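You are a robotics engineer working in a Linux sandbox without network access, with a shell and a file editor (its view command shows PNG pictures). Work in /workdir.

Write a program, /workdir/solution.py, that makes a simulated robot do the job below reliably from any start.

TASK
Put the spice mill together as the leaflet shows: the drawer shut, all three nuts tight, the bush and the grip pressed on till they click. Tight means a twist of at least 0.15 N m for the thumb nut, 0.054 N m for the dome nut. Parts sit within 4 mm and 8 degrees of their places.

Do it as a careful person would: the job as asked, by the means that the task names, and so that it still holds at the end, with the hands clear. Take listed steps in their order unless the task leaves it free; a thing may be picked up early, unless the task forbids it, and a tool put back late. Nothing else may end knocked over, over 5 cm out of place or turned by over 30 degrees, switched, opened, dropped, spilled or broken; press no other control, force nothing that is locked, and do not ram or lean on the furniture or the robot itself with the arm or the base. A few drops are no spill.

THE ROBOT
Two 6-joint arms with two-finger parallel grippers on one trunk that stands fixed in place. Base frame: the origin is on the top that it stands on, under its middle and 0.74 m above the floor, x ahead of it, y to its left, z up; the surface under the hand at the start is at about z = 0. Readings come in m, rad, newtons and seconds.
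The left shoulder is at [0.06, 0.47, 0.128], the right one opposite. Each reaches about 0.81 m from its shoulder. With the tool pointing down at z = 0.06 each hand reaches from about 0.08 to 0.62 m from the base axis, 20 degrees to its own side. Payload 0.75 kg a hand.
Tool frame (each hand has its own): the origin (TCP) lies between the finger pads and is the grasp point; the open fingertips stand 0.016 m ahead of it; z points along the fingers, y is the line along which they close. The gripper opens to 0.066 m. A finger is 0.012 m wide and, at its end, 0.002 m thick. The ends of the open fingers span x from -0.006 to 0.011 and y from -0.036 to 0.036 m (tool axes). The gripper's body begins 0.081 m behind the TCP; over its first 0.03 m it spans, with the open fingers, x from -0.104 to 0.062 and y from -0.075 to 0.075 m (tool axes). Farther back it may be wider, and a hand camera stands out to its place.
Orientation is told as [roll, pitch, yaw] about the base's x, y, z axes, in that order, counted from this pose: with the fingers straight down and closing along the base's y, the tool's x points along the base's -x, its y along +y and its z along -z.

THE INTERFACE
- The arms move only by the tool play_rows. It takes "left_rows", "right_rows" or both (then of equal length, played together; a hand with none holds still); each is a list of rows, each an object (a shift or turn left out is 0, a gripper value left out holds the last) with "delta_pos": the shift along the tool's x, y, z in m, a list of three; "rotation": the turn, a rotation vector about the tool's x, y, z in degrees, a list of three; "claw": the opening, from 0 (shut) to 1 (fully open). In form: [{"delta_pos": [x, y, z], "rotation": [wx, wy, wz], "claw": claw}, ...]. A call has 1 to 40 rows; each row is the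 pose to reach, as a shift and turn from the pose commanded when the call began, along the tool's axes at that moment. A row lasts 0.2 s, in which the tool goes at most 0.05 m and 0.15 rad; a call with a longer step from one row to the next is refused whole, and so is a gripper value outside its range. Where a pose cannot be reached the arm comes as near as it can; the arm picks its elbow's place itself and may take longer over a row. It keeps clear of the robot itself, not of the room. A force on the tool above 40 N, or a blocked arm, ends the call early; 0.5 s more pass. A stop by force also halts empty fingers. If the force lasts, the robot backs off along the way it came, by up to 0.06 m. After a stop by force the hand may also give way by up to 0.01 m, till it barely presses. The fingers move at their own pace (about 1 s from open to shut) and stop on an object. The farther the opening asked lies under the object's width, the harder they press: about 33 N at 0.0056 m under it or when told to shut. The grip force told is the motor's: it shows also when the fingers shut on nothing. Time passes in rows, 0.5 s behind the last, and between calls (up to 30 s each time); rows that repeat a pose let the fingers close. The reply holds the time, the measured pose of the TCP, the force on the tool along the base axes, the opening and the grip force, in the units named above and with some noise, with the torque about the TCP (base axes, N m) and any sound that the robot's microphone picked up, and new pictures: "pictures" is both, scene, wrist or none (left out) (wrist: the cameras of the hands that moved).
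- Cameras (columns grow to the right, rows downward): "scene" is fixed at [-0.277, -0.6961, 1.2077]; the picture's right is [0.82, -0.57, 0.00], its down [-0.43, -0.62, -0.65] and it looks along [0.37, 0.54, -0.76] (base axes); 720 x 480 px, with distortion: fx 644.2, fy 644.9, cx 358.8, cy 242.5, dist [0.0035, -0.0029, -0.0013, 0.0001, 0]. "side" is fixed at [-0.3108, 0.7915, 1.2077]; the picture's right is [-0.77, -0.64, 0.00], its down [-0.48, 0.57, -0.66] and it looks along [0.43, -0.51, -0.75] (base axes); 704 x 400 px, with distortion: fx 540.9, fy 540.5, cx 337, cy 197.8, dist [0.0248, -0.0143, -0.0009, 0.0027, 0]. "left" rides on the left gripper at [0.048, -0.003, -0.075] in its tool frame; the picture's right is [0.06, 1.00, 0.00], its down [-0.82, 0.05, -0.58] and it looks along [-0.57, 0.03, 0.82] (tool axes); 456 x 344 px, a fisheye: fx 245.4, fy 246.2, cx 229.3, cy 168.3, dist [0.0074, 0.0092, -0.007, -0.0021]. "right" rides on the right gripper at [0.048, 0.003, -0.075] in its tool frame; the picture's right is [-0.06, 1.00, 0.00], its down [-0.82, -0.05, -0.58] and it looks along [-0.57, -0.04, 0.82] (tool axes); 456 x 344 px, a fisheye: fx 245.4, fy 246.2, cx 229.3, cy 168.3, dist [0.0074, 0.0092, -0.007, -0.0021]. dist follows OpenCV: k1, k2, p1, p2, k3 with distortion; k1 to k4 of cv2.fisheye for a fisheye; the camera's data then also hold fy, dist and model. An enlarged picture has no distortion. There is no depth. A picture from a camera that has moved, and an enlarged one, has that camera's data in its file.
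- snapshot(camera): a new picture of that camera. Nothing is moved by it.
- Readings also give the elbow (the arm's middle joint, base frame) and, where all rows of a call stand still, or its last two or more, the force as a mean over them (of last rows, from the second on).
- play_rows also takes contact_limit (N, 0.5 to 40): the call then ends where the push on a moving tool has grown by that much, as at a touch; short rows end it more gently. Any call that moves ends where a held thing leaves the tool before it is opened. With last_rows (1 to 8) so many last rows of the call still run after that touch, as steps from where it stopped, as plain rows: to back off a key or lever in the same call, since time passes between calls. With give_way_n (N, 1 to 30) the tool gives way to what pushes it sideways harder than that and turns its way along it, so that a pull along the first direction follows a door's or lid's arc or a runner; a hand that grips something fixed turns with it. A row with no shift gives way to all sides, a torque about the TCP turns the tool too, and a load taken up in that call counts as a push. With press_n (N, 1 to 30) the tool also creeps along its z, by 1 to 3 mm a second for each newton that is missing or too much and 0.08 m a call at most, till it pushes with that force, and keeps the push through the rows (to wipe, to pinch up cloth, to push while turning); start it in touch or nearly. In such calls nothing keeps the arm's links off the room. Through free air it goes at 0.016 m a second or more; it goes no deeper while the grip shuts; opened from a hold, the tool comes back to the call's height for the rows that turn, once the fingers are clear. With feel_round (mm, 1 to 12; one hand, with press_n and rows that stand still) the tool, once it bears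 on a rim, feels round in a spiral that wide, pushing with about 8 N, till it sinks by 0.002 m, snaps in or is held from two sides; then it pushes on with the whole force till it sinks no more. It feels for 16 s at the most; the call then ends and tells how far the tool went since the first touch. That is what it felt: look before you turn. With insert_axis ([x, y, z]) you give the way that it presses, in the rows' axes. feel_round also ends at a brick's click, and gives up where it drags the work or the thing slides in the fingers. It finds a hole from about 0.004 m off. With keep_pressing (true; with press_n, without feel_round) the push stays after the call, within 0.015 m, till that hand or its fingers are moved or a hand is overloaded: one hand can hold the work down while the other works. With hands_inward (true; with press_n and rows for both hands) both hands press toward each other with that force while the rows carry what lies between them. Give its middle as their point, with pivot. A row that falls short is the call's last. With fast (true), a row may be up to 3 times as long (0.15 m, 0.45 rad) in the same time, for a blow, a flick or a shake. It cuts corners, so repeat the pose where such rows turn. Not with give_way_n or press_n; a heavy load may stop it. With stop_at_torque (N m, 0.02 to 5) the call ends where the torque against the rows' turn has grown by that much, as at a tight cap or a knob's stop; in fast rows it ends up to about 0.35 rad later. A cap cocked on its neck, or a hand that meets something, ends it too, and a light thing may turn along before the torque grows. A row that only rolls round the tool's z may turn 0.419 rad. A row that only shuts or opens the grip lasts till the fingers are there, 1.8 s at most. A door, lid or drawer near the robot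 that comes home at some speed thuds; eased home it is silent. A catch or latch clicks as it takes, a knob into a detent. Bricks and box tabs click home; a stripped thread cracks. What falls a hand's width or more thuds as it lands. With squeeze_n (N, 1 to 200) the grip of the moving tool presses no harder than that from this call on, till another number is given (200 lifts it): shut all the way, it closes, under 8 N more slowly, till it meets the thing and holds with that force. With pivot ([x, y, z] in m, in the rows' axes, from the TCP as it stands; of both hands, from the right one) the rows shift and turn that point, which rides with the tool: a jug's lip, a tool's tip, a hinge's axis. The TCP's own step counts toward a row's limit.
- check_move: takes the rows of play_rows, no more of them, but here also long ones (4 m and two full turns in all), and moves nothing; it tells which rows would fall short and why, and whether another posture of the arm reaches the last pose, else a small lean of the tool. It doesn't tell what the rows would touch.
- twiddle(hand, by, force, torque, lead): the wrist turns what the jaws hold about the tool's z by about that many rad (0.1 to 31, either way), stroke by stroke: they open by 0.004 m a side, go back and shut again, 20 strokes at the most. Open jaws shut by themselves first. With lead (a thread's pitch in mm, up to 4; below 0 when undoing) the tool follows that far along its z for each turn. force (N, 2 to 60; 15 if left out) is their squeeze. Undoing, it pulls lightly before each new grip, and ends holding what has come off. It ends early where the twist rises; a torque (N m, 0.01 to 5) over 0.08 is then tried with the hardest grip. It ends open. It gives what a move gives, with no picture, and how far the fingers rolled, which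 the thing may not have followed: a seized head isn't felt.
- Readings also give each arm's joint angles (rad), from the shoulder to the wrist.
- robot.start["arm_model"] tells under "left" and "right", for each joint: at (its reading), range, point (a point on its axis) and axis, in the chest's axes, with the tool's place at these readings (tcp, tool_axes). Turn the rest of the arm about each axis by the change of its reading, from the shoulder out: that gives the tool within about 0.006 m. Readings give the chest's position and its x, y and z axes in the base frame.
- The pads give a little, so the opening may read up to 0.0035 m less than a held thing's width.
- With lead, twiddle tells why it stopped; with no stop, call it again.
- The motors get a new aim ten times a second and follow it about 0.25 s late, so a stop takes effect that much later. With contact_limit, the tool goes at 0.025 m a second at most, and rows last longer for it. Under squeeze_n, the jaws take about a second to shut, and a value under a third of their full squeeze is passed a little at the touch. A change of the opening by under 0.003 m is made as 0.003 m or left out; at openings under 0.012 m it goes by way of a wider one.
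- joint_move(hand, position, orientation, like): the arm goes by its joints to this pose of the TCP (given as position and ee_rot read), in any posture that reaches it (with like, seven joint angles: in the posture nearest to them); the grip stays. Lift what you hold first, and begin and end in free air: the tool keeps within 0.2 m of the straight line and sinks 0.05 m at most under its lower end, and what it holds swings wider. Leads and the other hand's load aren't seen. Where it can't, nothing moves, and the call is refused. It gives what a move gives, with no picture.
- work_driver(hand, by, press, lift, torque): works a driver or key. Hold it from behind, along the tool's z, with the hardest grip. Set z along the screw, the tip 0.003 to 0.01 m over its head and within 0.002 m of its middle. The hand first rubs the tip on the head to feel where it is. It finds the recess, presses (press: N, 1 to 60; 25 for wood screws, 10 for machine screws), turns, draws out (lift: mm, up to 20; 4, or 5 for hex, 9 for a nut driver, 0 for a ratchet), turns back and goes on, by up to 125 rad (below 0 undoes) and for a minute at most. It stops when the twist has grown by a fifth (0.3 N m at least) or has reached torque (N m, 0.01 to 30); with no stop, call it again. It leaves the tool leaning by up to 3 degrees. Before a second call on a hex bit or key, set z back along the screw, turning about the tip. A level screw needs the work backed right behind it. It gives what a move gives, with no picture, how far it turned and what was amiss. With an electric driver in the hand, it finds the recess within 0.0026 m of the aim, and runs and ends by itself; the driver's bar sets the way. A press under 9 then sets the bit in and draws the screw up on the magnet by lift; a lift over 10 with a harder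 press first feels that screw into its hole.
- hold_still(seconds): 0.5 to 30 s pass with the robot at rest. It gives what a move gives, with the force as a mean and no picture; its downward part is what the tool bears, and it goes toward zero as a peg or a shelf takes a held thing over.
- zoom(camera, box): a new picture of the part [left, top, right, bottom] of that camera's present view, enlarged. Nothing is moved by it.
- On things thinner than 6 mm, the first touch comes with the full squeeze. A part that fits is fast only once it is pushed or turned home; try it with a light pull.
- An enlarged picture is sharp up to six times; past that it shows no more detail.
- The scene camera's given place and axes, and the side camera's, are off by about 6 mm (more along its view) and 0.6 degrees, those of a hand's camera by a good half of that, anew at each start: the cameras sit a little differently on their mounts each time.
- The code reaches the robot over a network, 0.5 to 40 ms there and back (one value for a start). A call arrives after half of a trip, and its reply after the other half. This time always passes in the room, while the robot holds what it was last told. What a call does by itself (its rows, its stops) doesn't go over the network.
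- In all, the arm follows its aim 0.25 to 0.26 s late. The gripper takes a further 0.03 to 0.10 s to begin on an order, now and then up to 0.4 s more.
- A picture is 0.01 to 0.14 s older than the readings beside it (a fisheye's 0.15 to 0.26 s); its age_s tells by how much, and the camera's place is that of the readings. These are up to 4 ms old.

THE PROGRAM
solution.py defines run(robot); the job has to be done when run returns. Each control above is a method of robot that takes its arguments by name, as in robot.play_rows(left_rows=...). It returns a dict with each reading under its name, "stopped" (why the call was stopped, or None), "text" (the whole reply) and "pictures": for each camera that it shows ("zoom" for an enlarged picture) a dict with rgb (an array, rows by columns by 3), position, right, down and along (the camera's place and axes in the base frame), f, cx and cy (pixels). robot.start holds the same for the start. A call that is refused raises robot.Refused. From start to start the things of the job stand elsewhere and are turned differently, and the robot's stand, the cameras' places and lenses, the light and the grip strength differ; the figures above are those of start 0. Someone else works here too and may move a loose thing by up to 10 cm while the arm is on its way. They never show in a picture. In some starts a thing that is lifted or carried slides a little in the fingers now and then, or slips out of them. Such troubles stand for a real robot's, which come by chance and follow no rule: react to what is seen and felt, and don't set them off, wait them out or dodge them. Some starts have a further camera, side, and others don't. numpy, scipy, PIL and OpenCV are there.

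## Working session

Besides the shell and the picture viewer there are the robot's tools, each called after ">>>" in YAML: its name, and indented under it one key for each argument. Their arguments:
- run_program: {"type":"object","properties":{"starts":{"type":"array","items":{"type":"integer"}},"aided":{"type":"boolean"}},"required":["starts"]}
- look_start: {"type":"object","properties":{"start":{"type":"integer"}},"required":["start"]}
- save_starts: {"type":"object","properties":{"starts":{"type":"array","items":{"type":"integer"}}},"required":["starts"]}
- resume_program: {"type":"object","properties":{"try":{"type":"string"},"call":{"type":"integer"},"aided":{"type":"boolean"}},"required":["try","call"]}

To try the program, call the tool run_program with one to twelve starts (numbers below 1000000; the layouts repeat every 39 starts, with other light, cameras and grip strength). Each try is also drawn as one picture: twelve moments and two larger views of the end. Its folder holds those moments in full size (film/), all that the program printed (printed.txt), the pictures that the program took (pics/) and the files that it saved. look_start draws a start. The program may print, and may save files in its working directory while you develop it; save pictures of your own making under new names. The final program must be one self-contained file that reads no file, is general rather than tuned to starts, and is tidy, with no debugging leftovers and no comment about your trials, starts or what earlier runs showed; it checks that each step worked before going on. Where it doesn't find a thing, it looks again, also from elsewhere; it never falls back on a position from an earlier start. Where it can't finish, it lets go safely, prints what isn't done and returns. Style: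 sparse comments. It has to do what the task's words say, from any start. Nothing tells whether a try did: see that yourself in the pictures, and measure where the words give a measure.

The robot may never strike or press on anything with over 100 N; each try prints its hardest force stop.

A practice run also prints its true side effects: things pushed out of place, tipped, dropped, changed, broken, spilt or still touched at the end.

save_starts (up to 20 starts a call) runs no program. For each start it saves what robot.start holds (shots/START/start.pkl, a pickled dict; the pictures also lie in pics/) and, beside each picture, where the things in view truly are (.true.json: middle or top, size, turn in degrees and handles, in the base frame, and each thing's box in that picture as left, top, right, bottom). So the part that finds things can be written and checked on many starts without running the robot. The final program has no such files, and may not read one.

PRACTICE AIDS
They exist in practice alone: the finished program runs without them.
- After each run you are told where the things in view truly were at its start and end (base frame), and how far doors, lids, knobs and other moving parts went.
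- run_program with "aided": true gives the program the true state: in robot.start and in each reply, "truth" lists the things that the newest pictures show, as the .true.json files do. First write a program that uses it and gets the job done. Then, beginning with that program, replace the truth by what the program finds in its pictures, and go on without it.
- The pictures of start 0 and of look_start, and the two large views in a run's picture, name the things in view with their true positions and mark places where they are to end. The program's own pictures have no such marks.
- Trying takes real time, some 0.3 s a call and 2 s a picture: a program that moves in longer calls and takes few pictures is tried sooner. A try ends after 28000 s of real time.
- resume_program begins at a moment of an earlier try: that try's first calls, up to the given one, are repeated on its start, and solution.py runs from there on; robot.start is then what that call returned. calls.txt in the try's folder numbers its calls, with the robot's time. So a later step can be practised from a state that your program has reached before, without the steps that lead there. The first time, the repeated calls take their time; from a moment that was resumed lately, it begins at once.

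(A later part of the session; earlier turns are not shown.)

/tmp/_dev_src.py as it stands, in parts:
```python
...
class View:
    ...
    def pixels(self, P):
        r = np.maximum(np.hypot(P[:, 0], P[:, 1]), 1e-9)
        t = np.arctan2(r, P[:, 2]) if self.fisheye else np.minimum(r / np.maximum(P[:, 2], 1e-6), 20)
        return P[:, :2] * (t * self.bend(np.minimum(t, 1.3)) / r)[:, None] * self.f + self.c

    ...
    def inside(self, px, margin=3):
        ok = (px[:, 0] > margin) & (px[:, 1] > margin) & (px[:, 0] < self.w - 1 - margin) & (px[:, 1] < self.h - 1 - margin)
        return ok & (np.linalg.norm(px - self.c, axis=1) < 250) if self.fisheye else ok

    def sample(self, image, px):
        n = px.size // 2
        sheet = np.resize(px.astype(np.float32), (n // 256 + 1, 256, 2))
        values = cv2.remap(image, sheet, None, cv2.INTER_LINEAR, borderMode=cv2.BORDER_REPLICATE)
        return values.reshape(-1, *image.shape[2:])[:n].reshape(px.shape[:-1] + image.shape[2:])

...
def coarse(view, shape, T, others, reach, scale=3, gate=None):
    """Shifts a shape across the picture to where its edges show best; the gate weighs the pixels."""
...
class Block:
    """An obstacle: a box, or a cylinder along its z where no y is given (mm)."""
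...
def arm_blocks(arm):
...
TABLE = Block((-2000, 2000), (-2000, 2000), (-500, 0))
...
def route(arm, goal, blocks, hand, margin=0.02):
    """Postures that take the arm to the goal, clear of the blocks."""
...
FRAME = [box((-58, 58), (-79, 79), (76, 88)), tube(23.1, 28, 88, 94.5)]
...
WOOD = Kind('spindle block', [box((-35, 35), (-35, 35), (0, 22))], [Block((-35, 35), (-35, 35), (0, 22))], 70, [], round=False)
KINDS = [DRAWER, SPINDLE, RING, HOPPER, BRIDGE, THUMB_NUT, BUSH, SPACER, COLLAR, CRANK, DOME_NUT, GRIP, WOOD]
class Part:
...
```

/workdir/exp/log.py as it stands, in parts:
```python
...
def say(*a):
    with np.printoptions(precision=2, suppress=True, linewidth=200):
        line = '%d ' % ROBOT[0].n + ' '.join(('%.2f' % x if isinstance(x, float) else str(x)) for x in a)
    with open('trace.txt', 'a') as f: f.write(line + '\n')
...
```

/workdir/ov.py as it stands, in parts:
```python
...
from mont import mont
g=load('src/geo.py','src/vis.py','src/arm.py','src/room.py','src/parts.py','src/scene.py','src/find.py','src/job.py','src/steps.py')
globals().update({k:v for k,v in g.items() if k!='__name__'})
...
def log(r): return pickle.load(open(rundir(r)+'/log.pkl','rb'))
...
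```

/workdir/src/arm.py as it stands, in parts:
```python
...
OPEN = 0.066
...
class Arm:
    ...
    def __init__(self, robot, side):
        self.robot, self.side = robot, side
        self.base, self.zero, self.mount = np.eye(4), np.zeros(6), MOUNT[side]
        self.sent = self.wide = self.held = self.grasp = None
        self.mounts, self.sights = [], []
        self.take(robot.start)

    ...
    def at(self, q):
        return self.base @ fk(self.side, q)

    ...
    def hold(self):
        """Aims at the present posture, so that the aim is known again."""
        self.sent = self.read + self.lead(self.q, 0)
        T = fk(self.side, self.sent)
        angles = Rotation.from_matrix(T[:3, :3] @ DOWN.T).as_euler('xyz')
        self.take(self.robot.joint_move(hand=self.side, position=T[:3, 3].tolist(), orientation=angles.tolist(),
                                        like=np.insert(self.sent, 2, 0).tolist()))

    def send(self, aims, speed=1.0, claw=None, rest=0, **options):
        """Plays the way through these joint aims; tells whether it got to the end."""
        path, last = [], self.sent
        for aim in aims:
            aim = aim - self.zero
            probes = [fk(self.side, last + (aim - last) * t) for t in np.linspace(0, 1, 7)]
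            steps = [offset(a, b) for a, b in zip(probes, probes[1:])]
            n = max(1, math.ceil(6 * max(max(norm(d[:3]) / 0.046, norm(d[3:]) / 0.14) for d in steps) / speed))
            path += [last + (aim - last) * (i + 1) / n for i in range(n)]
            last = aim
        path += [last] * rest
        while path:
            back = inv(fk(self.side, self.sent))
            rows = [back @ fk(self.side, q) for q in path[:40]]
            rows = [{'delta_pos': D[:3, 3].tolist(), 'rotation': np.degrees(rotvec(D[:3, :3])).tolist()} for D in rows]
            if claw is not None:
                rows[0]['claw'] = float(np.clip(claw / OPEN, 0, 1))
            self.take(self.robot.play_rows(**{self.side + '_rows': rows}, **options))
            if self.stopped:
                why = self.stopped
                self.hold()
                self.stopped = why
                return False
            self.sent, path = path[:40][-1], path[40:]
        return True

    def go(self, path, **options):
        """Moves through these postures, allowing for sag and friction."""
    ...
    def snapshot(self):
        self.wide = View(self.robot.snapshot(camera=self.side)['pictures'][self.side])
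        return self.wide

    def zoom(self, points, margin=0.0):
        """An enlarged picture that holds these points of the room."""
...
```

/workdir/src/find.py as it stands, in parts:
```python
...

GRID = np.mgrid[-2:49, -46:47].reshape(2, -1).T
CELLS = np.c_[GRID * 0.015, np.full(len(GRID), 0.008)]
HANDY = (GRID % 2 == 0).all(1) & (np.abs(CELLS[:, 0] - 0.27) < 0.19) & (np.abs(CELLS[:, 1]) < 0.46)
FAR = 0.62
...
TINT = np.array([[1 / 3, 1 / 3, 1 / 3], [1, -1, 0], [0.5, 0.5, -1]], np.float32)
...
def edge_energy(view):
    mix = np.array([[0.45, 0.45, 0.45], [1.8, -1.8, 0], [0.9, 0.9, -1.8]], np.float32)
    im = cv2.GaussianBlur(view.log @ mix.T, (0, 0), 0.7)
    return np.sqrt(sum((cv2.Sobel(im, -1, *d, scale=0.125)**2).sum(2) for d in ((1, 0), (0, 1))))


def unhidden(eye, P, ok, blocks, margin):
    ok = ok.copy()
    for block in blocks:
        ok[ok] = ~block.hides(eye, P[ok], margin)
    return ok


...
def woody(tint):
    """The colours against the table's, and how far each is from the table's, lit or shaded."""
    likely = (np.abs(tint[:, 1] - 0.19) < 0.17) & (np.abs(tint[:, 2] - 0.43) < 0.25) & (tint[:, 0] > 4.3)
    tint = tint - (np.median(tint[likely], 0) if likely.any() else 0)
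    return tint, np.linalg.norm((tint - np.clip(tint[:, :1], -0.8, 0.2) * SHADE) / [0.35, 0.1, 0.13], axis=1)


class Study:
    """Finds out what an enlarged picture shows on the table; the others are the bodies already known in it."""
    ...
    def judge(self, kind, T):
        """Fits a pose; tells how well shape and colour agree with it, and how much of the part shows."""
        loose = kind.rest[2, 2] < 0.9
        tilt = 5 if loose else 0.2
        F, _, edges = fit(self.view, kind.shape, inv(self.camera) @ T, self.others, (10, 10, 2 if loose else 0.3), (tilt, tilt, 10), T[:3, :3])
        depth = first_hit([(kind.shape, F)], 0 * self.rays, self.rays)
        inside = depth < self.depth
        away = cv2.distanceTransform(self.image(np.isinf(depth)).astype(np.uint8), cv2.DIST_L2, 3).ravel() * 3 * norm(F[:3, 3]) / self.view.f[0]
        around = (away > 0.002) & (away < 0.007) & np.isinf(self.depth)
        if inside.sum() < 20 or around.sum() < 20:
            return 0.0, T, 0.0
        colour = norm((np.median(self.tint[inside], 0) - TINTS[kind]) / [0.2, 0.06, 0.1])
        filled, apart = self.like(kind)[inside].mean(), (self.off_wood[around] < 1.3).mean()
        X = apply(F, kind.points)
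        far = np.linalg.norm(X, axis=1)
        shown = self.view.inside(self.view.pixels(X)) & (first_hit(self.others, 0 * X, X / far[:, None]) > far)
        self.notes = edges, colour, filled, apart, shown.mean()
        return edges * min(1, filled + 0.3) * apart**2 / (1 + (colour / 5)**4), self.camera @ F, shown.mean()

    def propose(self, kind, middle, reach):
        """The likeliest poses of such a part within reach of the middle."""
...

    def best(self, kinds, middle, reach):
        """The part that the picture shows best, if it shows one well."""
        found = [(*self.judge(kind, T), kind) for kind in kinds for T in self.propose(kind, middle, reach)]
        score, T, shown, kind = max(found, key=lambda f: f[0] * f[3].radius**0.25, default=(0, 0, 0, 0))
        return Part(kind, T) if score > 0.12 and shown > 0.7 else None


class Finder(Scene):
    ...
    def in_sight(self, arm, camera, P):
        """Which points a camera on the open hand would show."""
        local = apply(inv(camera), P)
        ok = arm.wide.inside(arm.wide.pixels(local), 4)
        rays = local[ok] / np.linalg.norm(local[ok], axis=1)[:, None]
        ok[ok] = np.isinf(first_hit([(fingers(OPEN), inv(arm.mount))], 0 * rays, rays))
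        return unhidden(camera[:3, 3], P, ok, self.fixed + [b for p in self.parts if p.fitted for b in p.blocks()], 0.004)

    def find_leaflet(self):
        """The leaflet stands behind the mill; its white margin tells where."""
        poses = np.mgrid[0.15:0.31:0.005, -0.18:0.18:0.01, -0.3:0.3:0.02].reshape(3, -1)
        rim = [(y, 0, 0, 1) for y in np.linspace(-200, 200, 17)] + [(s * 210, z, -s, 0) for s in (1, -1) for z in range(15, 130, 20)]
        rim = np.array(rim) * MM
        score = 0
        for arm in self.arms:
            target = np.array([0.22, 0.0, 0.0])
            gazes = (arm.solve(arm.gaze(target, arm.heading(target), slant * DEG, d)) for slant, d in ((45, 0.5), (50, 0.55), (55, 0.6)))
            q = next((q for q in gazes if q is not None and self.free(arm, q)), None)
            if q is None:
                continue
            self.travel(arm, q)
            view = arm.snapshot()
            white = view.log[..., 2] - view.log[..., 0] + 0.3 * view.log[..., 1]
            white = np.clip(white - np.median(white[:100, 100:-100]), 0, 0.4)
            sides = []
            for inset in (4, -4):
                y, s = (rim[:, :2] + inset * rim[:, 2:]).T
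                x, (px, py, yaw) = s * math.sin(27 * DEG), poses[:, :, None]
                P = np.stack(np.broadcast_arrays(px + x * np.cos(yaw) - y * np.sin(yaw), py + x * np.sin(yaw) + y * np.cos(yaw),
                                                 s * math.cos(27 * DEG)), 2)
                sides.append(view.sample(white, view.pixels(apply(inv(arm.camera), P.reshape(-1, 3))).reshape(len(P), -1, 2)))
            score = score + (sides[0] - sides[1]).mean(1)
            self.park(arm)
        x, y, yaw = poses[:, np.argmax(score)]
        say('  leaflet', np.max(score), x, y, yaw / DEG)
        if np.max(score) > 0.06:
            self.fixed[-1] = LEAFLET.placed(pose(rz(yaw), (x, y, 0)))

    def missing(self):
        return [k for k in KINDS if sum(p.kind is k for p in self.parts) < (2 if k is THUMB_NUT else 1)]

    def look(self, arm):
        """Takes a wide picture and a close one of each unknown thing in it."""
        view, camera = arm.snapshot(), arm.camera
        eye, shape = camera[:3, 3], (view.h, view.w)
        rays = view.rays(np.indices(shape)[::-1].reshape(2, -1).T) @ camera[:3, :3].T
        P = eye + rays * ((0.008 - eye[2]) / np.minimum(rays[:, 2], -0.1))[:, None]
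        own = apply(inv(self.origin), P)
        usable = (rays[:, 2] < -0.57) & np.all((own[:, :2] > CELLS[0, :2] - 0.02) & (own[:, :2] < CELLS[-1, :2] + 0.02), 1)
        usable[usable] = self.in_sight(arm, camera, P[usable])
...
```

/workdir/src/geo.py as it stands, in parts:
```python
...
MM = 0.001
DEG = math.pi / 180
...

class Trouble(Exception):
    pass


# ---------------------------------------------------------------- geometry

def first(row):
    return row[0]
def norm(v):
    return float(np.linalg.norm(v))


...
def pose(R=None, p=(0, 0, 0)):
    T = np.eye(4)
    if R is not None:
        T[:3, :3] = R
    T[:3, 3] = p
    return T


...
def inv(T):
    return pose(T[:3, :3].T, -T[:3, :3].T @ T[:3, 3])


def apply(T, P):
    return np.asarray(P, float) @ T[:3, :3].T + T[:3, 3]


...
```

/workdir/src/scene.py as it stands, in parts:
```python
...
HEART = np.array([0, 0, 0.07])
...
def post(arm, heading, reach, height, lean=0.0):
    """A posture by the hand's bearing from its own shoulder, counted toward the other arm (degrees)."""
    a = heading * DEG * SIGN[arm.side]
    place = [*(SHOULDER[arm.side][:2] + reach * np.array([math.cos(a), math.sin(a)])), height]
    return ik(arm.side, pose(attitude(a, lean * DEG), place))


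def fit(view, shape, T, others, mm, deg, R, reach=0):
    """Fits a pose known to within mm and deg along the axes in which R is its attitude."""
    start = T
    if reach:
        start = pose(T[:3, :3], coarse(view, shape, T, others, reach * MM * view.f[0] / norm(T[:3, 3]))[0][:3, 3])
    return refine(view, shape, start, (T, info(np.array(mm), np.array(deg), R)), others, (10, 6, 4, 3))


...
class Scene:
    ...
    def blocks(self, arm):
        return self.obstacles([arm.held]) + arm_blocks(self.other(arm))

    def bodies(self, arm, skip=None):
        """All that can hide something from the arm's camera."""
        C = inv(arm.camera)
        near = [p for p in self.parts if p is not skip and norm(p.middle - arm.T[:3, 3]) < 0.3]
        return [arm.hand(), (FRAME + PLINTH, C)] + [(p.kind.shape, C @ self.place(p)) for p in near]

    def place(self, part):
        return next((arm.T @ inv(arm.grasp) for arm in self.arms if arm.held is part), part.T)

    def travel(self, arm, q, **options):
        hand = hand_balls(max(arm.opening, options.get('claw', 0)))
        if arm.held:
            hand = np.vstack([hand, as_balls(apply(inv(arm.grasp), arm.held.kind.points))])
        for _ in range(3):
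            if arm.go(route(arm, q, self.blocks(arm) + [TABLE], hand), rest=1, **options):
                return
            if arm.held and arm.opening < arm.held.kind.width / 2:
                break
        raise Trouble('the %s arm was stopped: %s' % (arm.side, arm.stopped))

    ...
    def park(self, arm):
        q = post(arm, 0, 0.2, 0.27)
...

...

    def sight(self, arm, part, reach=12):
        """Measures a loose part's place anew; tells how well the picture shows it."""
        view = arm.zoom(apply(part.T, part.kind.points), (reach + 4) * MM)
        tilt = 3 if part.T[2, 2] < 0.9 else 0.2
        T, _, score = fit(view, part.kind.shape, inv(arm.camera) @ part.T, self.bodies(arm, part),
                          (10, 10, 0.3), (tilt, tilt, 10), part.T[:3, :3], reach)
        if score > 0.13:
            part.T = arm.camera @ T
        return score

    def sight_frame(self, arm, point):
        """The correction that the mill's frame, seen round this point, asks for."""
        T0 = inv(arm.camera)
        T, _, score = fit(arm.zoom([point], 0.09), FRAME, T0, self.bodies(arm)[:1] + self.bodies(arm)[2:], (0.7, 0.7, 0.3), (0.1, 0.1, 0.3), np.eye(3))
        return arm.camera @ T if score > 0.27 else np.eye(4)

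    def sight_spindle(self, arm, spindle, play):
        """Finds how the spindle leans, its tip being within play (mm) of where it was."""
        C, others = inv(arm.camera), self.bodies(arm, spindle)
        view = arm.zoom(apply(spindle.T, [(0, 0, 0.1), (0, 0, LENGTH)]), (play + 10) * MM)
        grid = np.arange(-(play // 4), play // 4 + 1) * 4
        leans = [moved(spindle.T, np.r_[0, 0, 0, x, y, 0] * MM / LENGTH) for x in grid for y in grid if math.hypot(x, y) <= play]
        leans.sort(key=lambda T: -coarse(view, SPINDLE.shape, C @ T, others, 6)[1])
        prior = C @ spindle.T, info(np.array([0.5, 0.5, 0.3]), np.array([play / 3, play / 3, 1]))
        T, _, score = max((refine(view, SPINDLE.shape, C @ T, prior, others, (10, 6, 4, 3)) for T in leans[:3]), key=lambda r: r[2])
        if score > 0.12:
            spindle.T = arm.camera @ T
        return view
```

View /workdir/v/a.png

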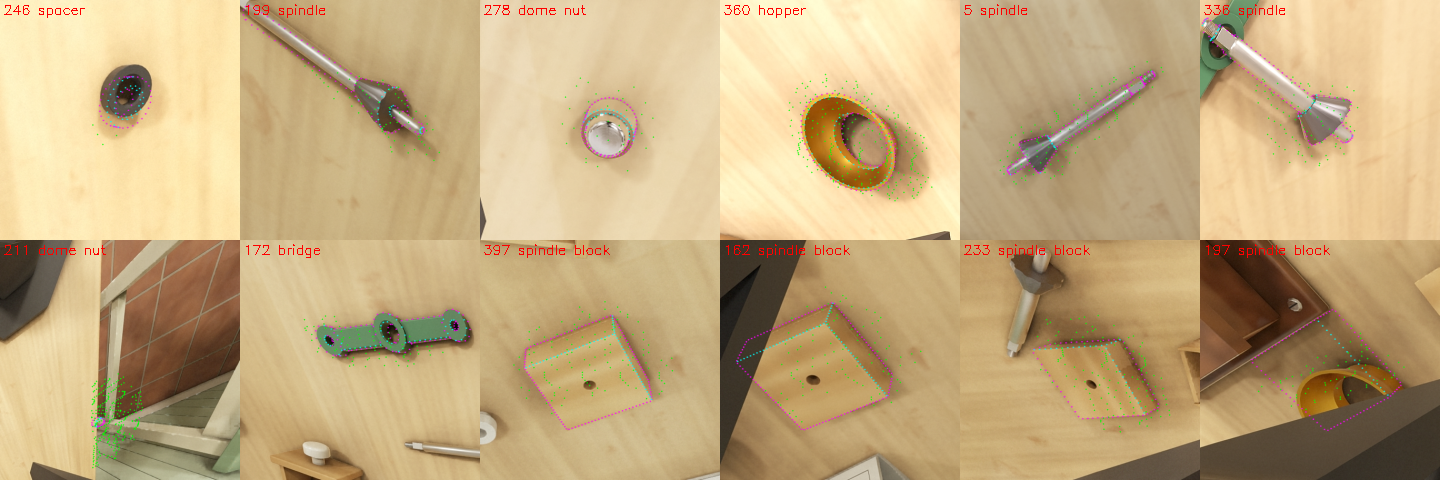

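```bash
cd /workdir && python3 - <<'E'
p='src/find.py'; s=open(p).read()
s=s.replace("""        self.notes = edges, colour, filled, apart, shown.mean()
        return edges * min(1, filled + 0.3) * apart**2 / (1 + (colour / 5)**4), self.camera @ F, shown.mean()
""","""        if kind is WOOD:
            hole = np.linalg.norm(np.cross(self.rays, apply(F, (0, 0, 0.022))), axis=1) < 0.003
            edges *= np.clip(-3 * self.tint[hole, 0].sum() / max(hole.sum(), 1), 0, 1)
        return edges * min(1, filled + 0.3) * apart**2 / (1 + (colour / 5)**4), self.camera @ F, shown.mean()
""")
s=s.replace("""        score, T, shown, kind = max(found, key=lambda f: f[0] * f[3].radius**0.25, default=(0, 0, 0, 0))
        return Part(kind, T) if score > 0.12 and shown > 0.7 else None
""","""        score, T, shown, kind = max(found, key=lambda f: f[0] * f[3].radius**0.25, default=(0, 0, 0, 0))
        return Part(kind, T) if score > least and shown > 0.7 else None
""").replace("def best(self, kinds, middle, reach):","def best(self, middle, reach, least):").replace("for kind in kinds for T in self.propose","for kind in KINDS for T in self.propose")
a=s.index("    def look(self, arm):")
s=s[:a]+'''    def study(self, arm, points, margin, skip=None):
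        return Study(arm.zoom(points, margin), arm.camera, self.bodies(arm, np.mean(points, 0), skip))

    def identify(self, arm, P, least):
        middle = (P.min(0) + P.max(0)) / 2
        part = self.study(arm, P, 0.03).best(middle, np.linalg.norm(P - middle, axis=1).max() + 0.015, least)
        if part and part.kind not in self.missing():
            stale = [p for p in self.parts if p.kind is part.kind and not p.fitted and norm(p.middle - part.middle) < 0.13]
            if len(stale) != 1:
                return None
            self.parts.remove(stale[0])
        return part

    def table_top(self, arm, view):
        """The point of the table behind each pixel, whether it is in view, and whether the top reaches that far."""
        eye, shape = arm.camera[:3, 3], (view.h, view.w)
        rays = view.rays(np.indices(shape)[::-1].reshape(2, -1).T) @ arm.camera[:3, :3].T
        P = eye + rays * ((0.008 - eye[2]) / np.minimum(rays[:, 2], -0.1))[:, None]
        shown = rays[:, 2] < -0.57
        shown[shown] = self.in_sight(arm, arm.camera, P[shown])
        shown = unhidden(eye, P, shown, arm_blocks(self.other(arm)) + arm_blocks(arm)[:1], 0.005)
        shown = eroded(shown.reshape(shape), 9).ravel()
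        wood = shown.copy()
        wood[shown] = woody(view.log.reshape(-1, 3)[shown] @ TINT.T)[1] < 1
        wood = eroded(wood.reshape(shape), 5)
        labels = cv2.connectedComponents(wood.astype(np.uint8))[1].ravel()
        core = np.all(np.abs(apply(inv(self.origin), P)[:, :2] - [0.33, 0]) < [0.28, 0.55], 1) & wood.ravel()
        top = P[np.isin(labels, labels[core]), :2][::5]
        if len(top) < 100:
            return P, shown, np.zeros(len(P), bool)
        sides = ConvexHull(top).equations
        return P, shown, (P[:, :2] @ sides[:, :2].T + sides[:, 2]).max(1) < -0.008

    def look(self, arm, least):
        """Takes a wide picture and a close one of each unknown thing in it."""
        view = arm.snapshot()
        eye, shape = arm.camera[:3, 3], (view.h, view.w)
        P, shown, top = self.table_top(arm, view)
        free = unhidden(eye, P, shown & top, [b for p in self.parts if not p.fitted for b in p.blocks()], 0.008)
        energy, tried = edge_energy(view), apply(inv(self.origin), P)[:, 0] > FAR
        for _ in range(12):
            heat = cv2.GaussianBlur(energy * free.reshape(shape), (0, 0), 2.5)
            warm = heat.ravel() * ~tried
            if warm.max() < 0.045 or not self.missing():
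                break
            labels = cv2.connectedComponents((heat > 0.036).astype(np.uint8))[1].ravel()
            blob = (labels == labels[warm.argmax()]) & (np.linalg.norm(P - P[warm.argmax()], axis=1) < 0.16)
            part = self.identify(arm, P[blob], least)
            if part:
                self.parts.append(part)
                free = unhidden(eye, P, free, part.blocks(), 0.008)
            else:
                tried |= blob
        px = view.pixels(apply(inv(arm.camera), self.cells))
        at_cells = lambda mask: (view.sample(eroded(mask.reshape(shape), 7).astype(np.uint8), px) > 0) & view.inside(px, 8)
        clean = at_cells(shown & top & (heat.ravel() < 0.045))
        self.clean |= clean
        self.odd += at_cells(shown) & ~clean

    def search(self, where, least=0.15, enough=math.inf):
        """Looks at these cells from one place after another, while a part is missing or enough new cells can be seen."""
        self.clean[where], self.odd[where] = False, 0
        posts = [(arm, post(arm, heading, reach, 0.28, lean)) for arm in self.arms for heading in range(-60, 121, 15)
                 for reach in (0.16, 0.26, 0.36, 0.46) for lean in (0, 20)]
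        posts = [(arm, q) for arm, q in posts if q is not None and self.free(arm, q)]
        shown = []
        for arm, q in posts:
            camera = arm.at(q) @ arm.mount
            near = np.linalg.norm(self.cells - camera[:3, 3], axis=1) < 1.45 * camera[2, 3]
            near[near] = self.in_sight(arm, camera, self.cells[near])
            shown.append(eroded(near.reshape(SHEET), 3).ravel() & where)
        worth, last = np.where(CELLS[:, 0] > FAR, 0.5, 1.0), None
        while posts and (self.missing() or enough < math.inf):
            gains = np.array(shown) @ (worth * ~self.clean * (self.odd < 3)) * [1 if arm is last else 0.6 for arm, _ in posts]
            best = gains.argmax()
            if gains[best] < (3 if set(self.missing()) - {WOOD} else min(enough, 50)):
                break
            last, q = posts.pop(best)
            worth[shown.pop(best)] *= 0.4
            self.park(self.other(last))
            self.travel(last, q, claw=OPEN)
            self.look(last, least)

    def find(self, near=None):
        """Finds what is missing, first round a point and then everywhere."""
        everywhere = np.ones(len(CELLS), bool)
        rounds = [(everywhere, 0.15), (everywhere, 0.1)]
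        if near is not None:
            rounds.insert(0, (np.linalg.norm((self.cells - near)[:, :2], axis=1) < 0.15, 0.15))
        for where, least in rounds:
            if set(self.missing()) - {WOOD}:
                self.search(where, least)
        for kind in set(self.missing()) - {WOOD}:
            raise Trouble('the %s was not found' % kind.name)

    def survey(self):
        self.cells = apply(self.origin, CELLS)
        self.clean, self.odd = np.zeros(len(CELLS), bool), np.zeros(len(CELLS), int)
        self.find_leaflet()
        self.search(np.ones(len(CELLS), bool), enough=60)
        self.find()
        beside = np.abs(apply(inv(self.fixed[-1].T), self.cells)[:, 1]) > 0.24
        unknown = (~self.clean & beside & (CELLS[:, 0] > FAR - 0.02)).reshape(SHEET)
        for band in np.array_split(np.arange(SHEET[1]), 19):
            rows = np.flatnonzero(unknown[:, band].any(1))
            if len(rows):
                corners = CELLS.reshape(*SHEET, 3)[rows[0], band] / MM
                self.fixed.insert(0, Block((corners[0, 0], 900), (corners[0, 1] - 8, corners[-1, 1] + 8), (0, 190), T=self.origin))

    def sight(self, arm, part):
        """Measures a loose part's place anew; tells whether it is there."""
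        kind, C = part.kind, inv(arm.camera)
        study = self.study(arm, apply(part.T, kind.points), 0.02, part)
        near = coarse(study.view, kind.shape, C @ part.T, study.others, 0.008 * study.view.f[0] / norm(apply(C, part.middle)))[0]
        score, T, _ = study.judge(kind, pose(part.T[:3, :3], (arm.camera @ near)[:3, 3]))
        for guess in study.propose(kind, part.middle, 0.03):
            other, U, _ = study.judge(kind, guess)
            if other > 1.15 * score:
                score, T = other / 1.15, U
        say('  sight', kind.name, score, (apply(T, kind.middle) - part.middle) * 1000)
        if score > 0.09:
            part.T = T
        return score > 0.09
'''
s=s.replace("GRID = np.mgrid[-2:49, -46:47].reshape(2, -1).T\n","SHEET = 51, 93\nGRID = np.indices(SHEET).reshape(2, -1).T - [2, 46]\n")
s=s.replace("def unhidden(","def eroded(mask, size):\n    return cv2.erode(mask.astype(np.uint8), np.ones((size, size))) > 0\n\n\ndef unhidden(")
s=s.replace("        say('  leaflet', np.max(score), x, y, yaw / DEG)\n","")
s=s.replace("""        tilt = 5 if loose else 0.2
        F, _, edges = fit(self.view, kind.shape, inv(self.camera) @ T, self.others, (10, 10, 2 if loose else 0.3), (tilt, tilt, 10), T[:3, :3])
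""","""        tilt = 5 if loose else 0.2
        F, _, edges = fit(self.view, kind.shape, inv(self.camera) @ T, self.others, (10, 10, 2 if loose else 0.3), (tilt, tilt, 10), T[:3, :3])
""")
open(p,'w').write(s)

p='src/scene.py'; s=open(p).read()
a=s.index("    def sight(self, arm, part, reach=12):"); b=s.index("    def sight_frame(")
s=s[:a]+s[b:]
s=s.replace('''    def bodies(self, arm, skip=None):
        """All that can hide something from the arm's camera."""
        C = inv(arm.camera)
        near = [p for p in self.parts if p is not skip and norm(p.middle - arm.T[:3, 3]) < 0.3]
''','''    def bodies(self, arm, point, skip=None):
        """All that can hide something near the point from the arm's camera."""
        C = inv(arm.camera)
        near = [p for p in self.parts if p is not skip and norm((apply(self.place(p), p.kind.middle) - point)[:2]) < 0.2]
''')
s=s.replace('''        T, _, score = fit(arm.zoom([point], 0.09), FRAME, T0, self.bodies(arm)[:1] + self.bodies(arm)[2:], (0.7, 0.7, 0.3), (0.1, 0.1, 0.3), np.eye(3))
''','''        hand, _, *parts = self.bodies(arm, point)
        T, _, score = fit(arm.zoom([point], 0.09), FRAME, T0, [hand, *parts], (0.7, 0.7, 0.3), (0.1, 0.1, 0.3), np.eye(3))
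''')
s=s.replace("self.bodies(arm, spindle)","self.bodies(arm, HEART, spindle)")
s=s.replace('''            if arm.go(route(arm, q, self.blocks(arm) + [TABLE], hand), rest=1, **options):
                return
            if arm.held and arm.opening < arm.held.kind.width / 2:
                break
''','''            if arm.go(route(arm, q, self.blocks(arm) + [TABLE], hand), rest=2, **options):
                return
''')
open(p,'w').write(s)

p='src/arm.py'; s=open(p).read()
s=s.replace('''            if self.stopped:
                why = self.stopped
                self.hold()
                self.stopped = why
                return False
            self.sent, path = path[:40][-1], path[40:]
        return True
''','''            why, self.sent, path = self.stopped, path[:40][-1], path[40:]
            if why:
                self.hold()
            if self.carrying and ('left the tool' in (why or '') or self.opening < self.carrying - 0.006):
                raise Dropped('the %s slipped out of the fingers' % self.held.kind.name)
            if why:
                self.stopped = why
                return False
        return True
''')
s=s.replace("self.sent = self.wide = self.held = self.grasp = None","self.sent = self.wide = self.held = self.grasp = self.carrying = None")
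s=s.replace("            if claw is not None:\n","            if claw is not None:\n                self.carrying = None\n")
open(p,'w').write(s)
p='src/geo.py'; s=open(p).read()
s=s.replace("class Trouble(Exception):\n    pass\n","class Trouble(Exception):\n    pass\n\n\nclass Dropped(Trouble):\n    pass\n")
open(p,'w').write(s)
E
grep -h -A3 -B6 "left the tool" runs/023_start35/trace.txt | cut -c1-250 | head -30; python3 - <<'E'
import sys; sys.path.insert(0,'/workdir')
import os; os.chdir('/workdir')
from ov import *
L=[l for l in log('023_start35') if l['tag']=='call']
k=next(i for i,l in enumerate(L) if 'left the tool' in l['text'])
for l in L[k-3:k+2]: print(l['n'],l['name'],[x for x in l['text'].split('\n') if x.startswith(('t:','right_pos','right_open','right_grip','stopped','heard','sound')) or 'left the' in x])
print(L[k]['text'][-700:])
E
```

```text
472        mine [  0.63  -0.76 167.17]
472 == crank t 589.90
472   plan crank 0.2s right relay 1.54 [  50.9  -243.76] [ -97.72 -209.16] lean [10, 10]
475   sight crank 0.35 [ 0.25 -1.    0.11 -0.   -0.09  0.05]
476   settle True 0 [-0.4  -0.12 -0.96] -> [-0.4  -0.12 -0.96 -0.36 -0.01 -0.16]
483   settle True 6 [ 0.74 -0.02 -3.65] -> [ 0.7  -0.31  0.23  0.18 -0.58 -0.56]
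486 STOP play_rows stopped in row 1 (right hand): the held thing left the tool; the commanded pose is now the measured one
487 most recent call last):
  File "solution.py", line 1746, in run
    getattr(job, name)()
--
    ~~~~~~~~^^^^^^^^^^^^^^^^^^^
  File "solution.py", line 1350, in lay
    self.travel(arm, arm.solve(shift(z=RISE) @ goal @ arm.grasp))
    ~~~~~~~~~~~^^^^^^^^^^^^^^^^^^^^^^^^^^^^^^^^^^^^^^^^^^^^^^^^^^
  File "solution.py", line 975, in travel
    raise Trouble('the %s arm was stopped: %s' % (arm.side, arm.stopped))
sol.Trouble: the right arm was stopped: stopped in row 1 (right hand): the held thing left the tool; the commanded pose is now the measured one

483 play_rows ['t: 606.5', 'right_position: [0.2849, -0.0974, 0.0221]', 'right_opening: 0.0347', 'right_gripper_force: 0.0']
484 play_rows ['t: 607.6', 'right_position: [0.2852, -0.0972, 0.0218]', 'right_opening: 0.0228', 'right_gripper_force: 33.3']
485 play_rows ['t: 608.9', 'right_position: [0.2849, -0.0971, 0.0762]', 'right_opening: 0.0239', 'right_gripper_force: 0.1']
486 play_rows ['t: 610.2', 'right_position: [0.2862, -0.0969, 0.0787]', 'right_opening: 0.0', 'right_gripper_force: 25.4', 'stopped in row 1 (right hand): the held thing left the tool; the commanded pose is now the measured one']
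487 joint_move ['t: 610.9', 'right_position: [0.2855, -0.098, 0.0787]', 'right_opening: 0.0', 'right_gripper_force: 25.9']
ripper_force: 0.0
left_joint angles: [-0.003, -0.518, 0.0, 1.923, -0.023, 1.738, 0.017]
left_elbow: [-0.0371, 0.4701, 0.418]
right_position: [0.2862, -0.0969, 0.0787]
right_ee_rot: [-0.016, -0.229, -2.75]
right_contact_force: [-0.1, 0.1, 0.5]
right_torque: [0.02, 0.02, 0.0]
right_opening: 0.0
right_gripper_force: 25.4
right_joint angles: [0.963, 0.464, 0.0, 1.435, 0.138, 1.429, -2.601]
right_elbow: [0.167, -0.316, 0.3701]
right joints allow a turn about the tool's z of: [5.585, -0.349]
chest position: [-0.0001, 0.0001, 0.1278]
chest axes: [[1.0, 0.0, 0.0], [0.0, 1.0, 0.0], [0.0, 0.0, 1.0]]
stopped in row 1 (right hand): the held thing left the tool; the commanded pose is now the measured one
```

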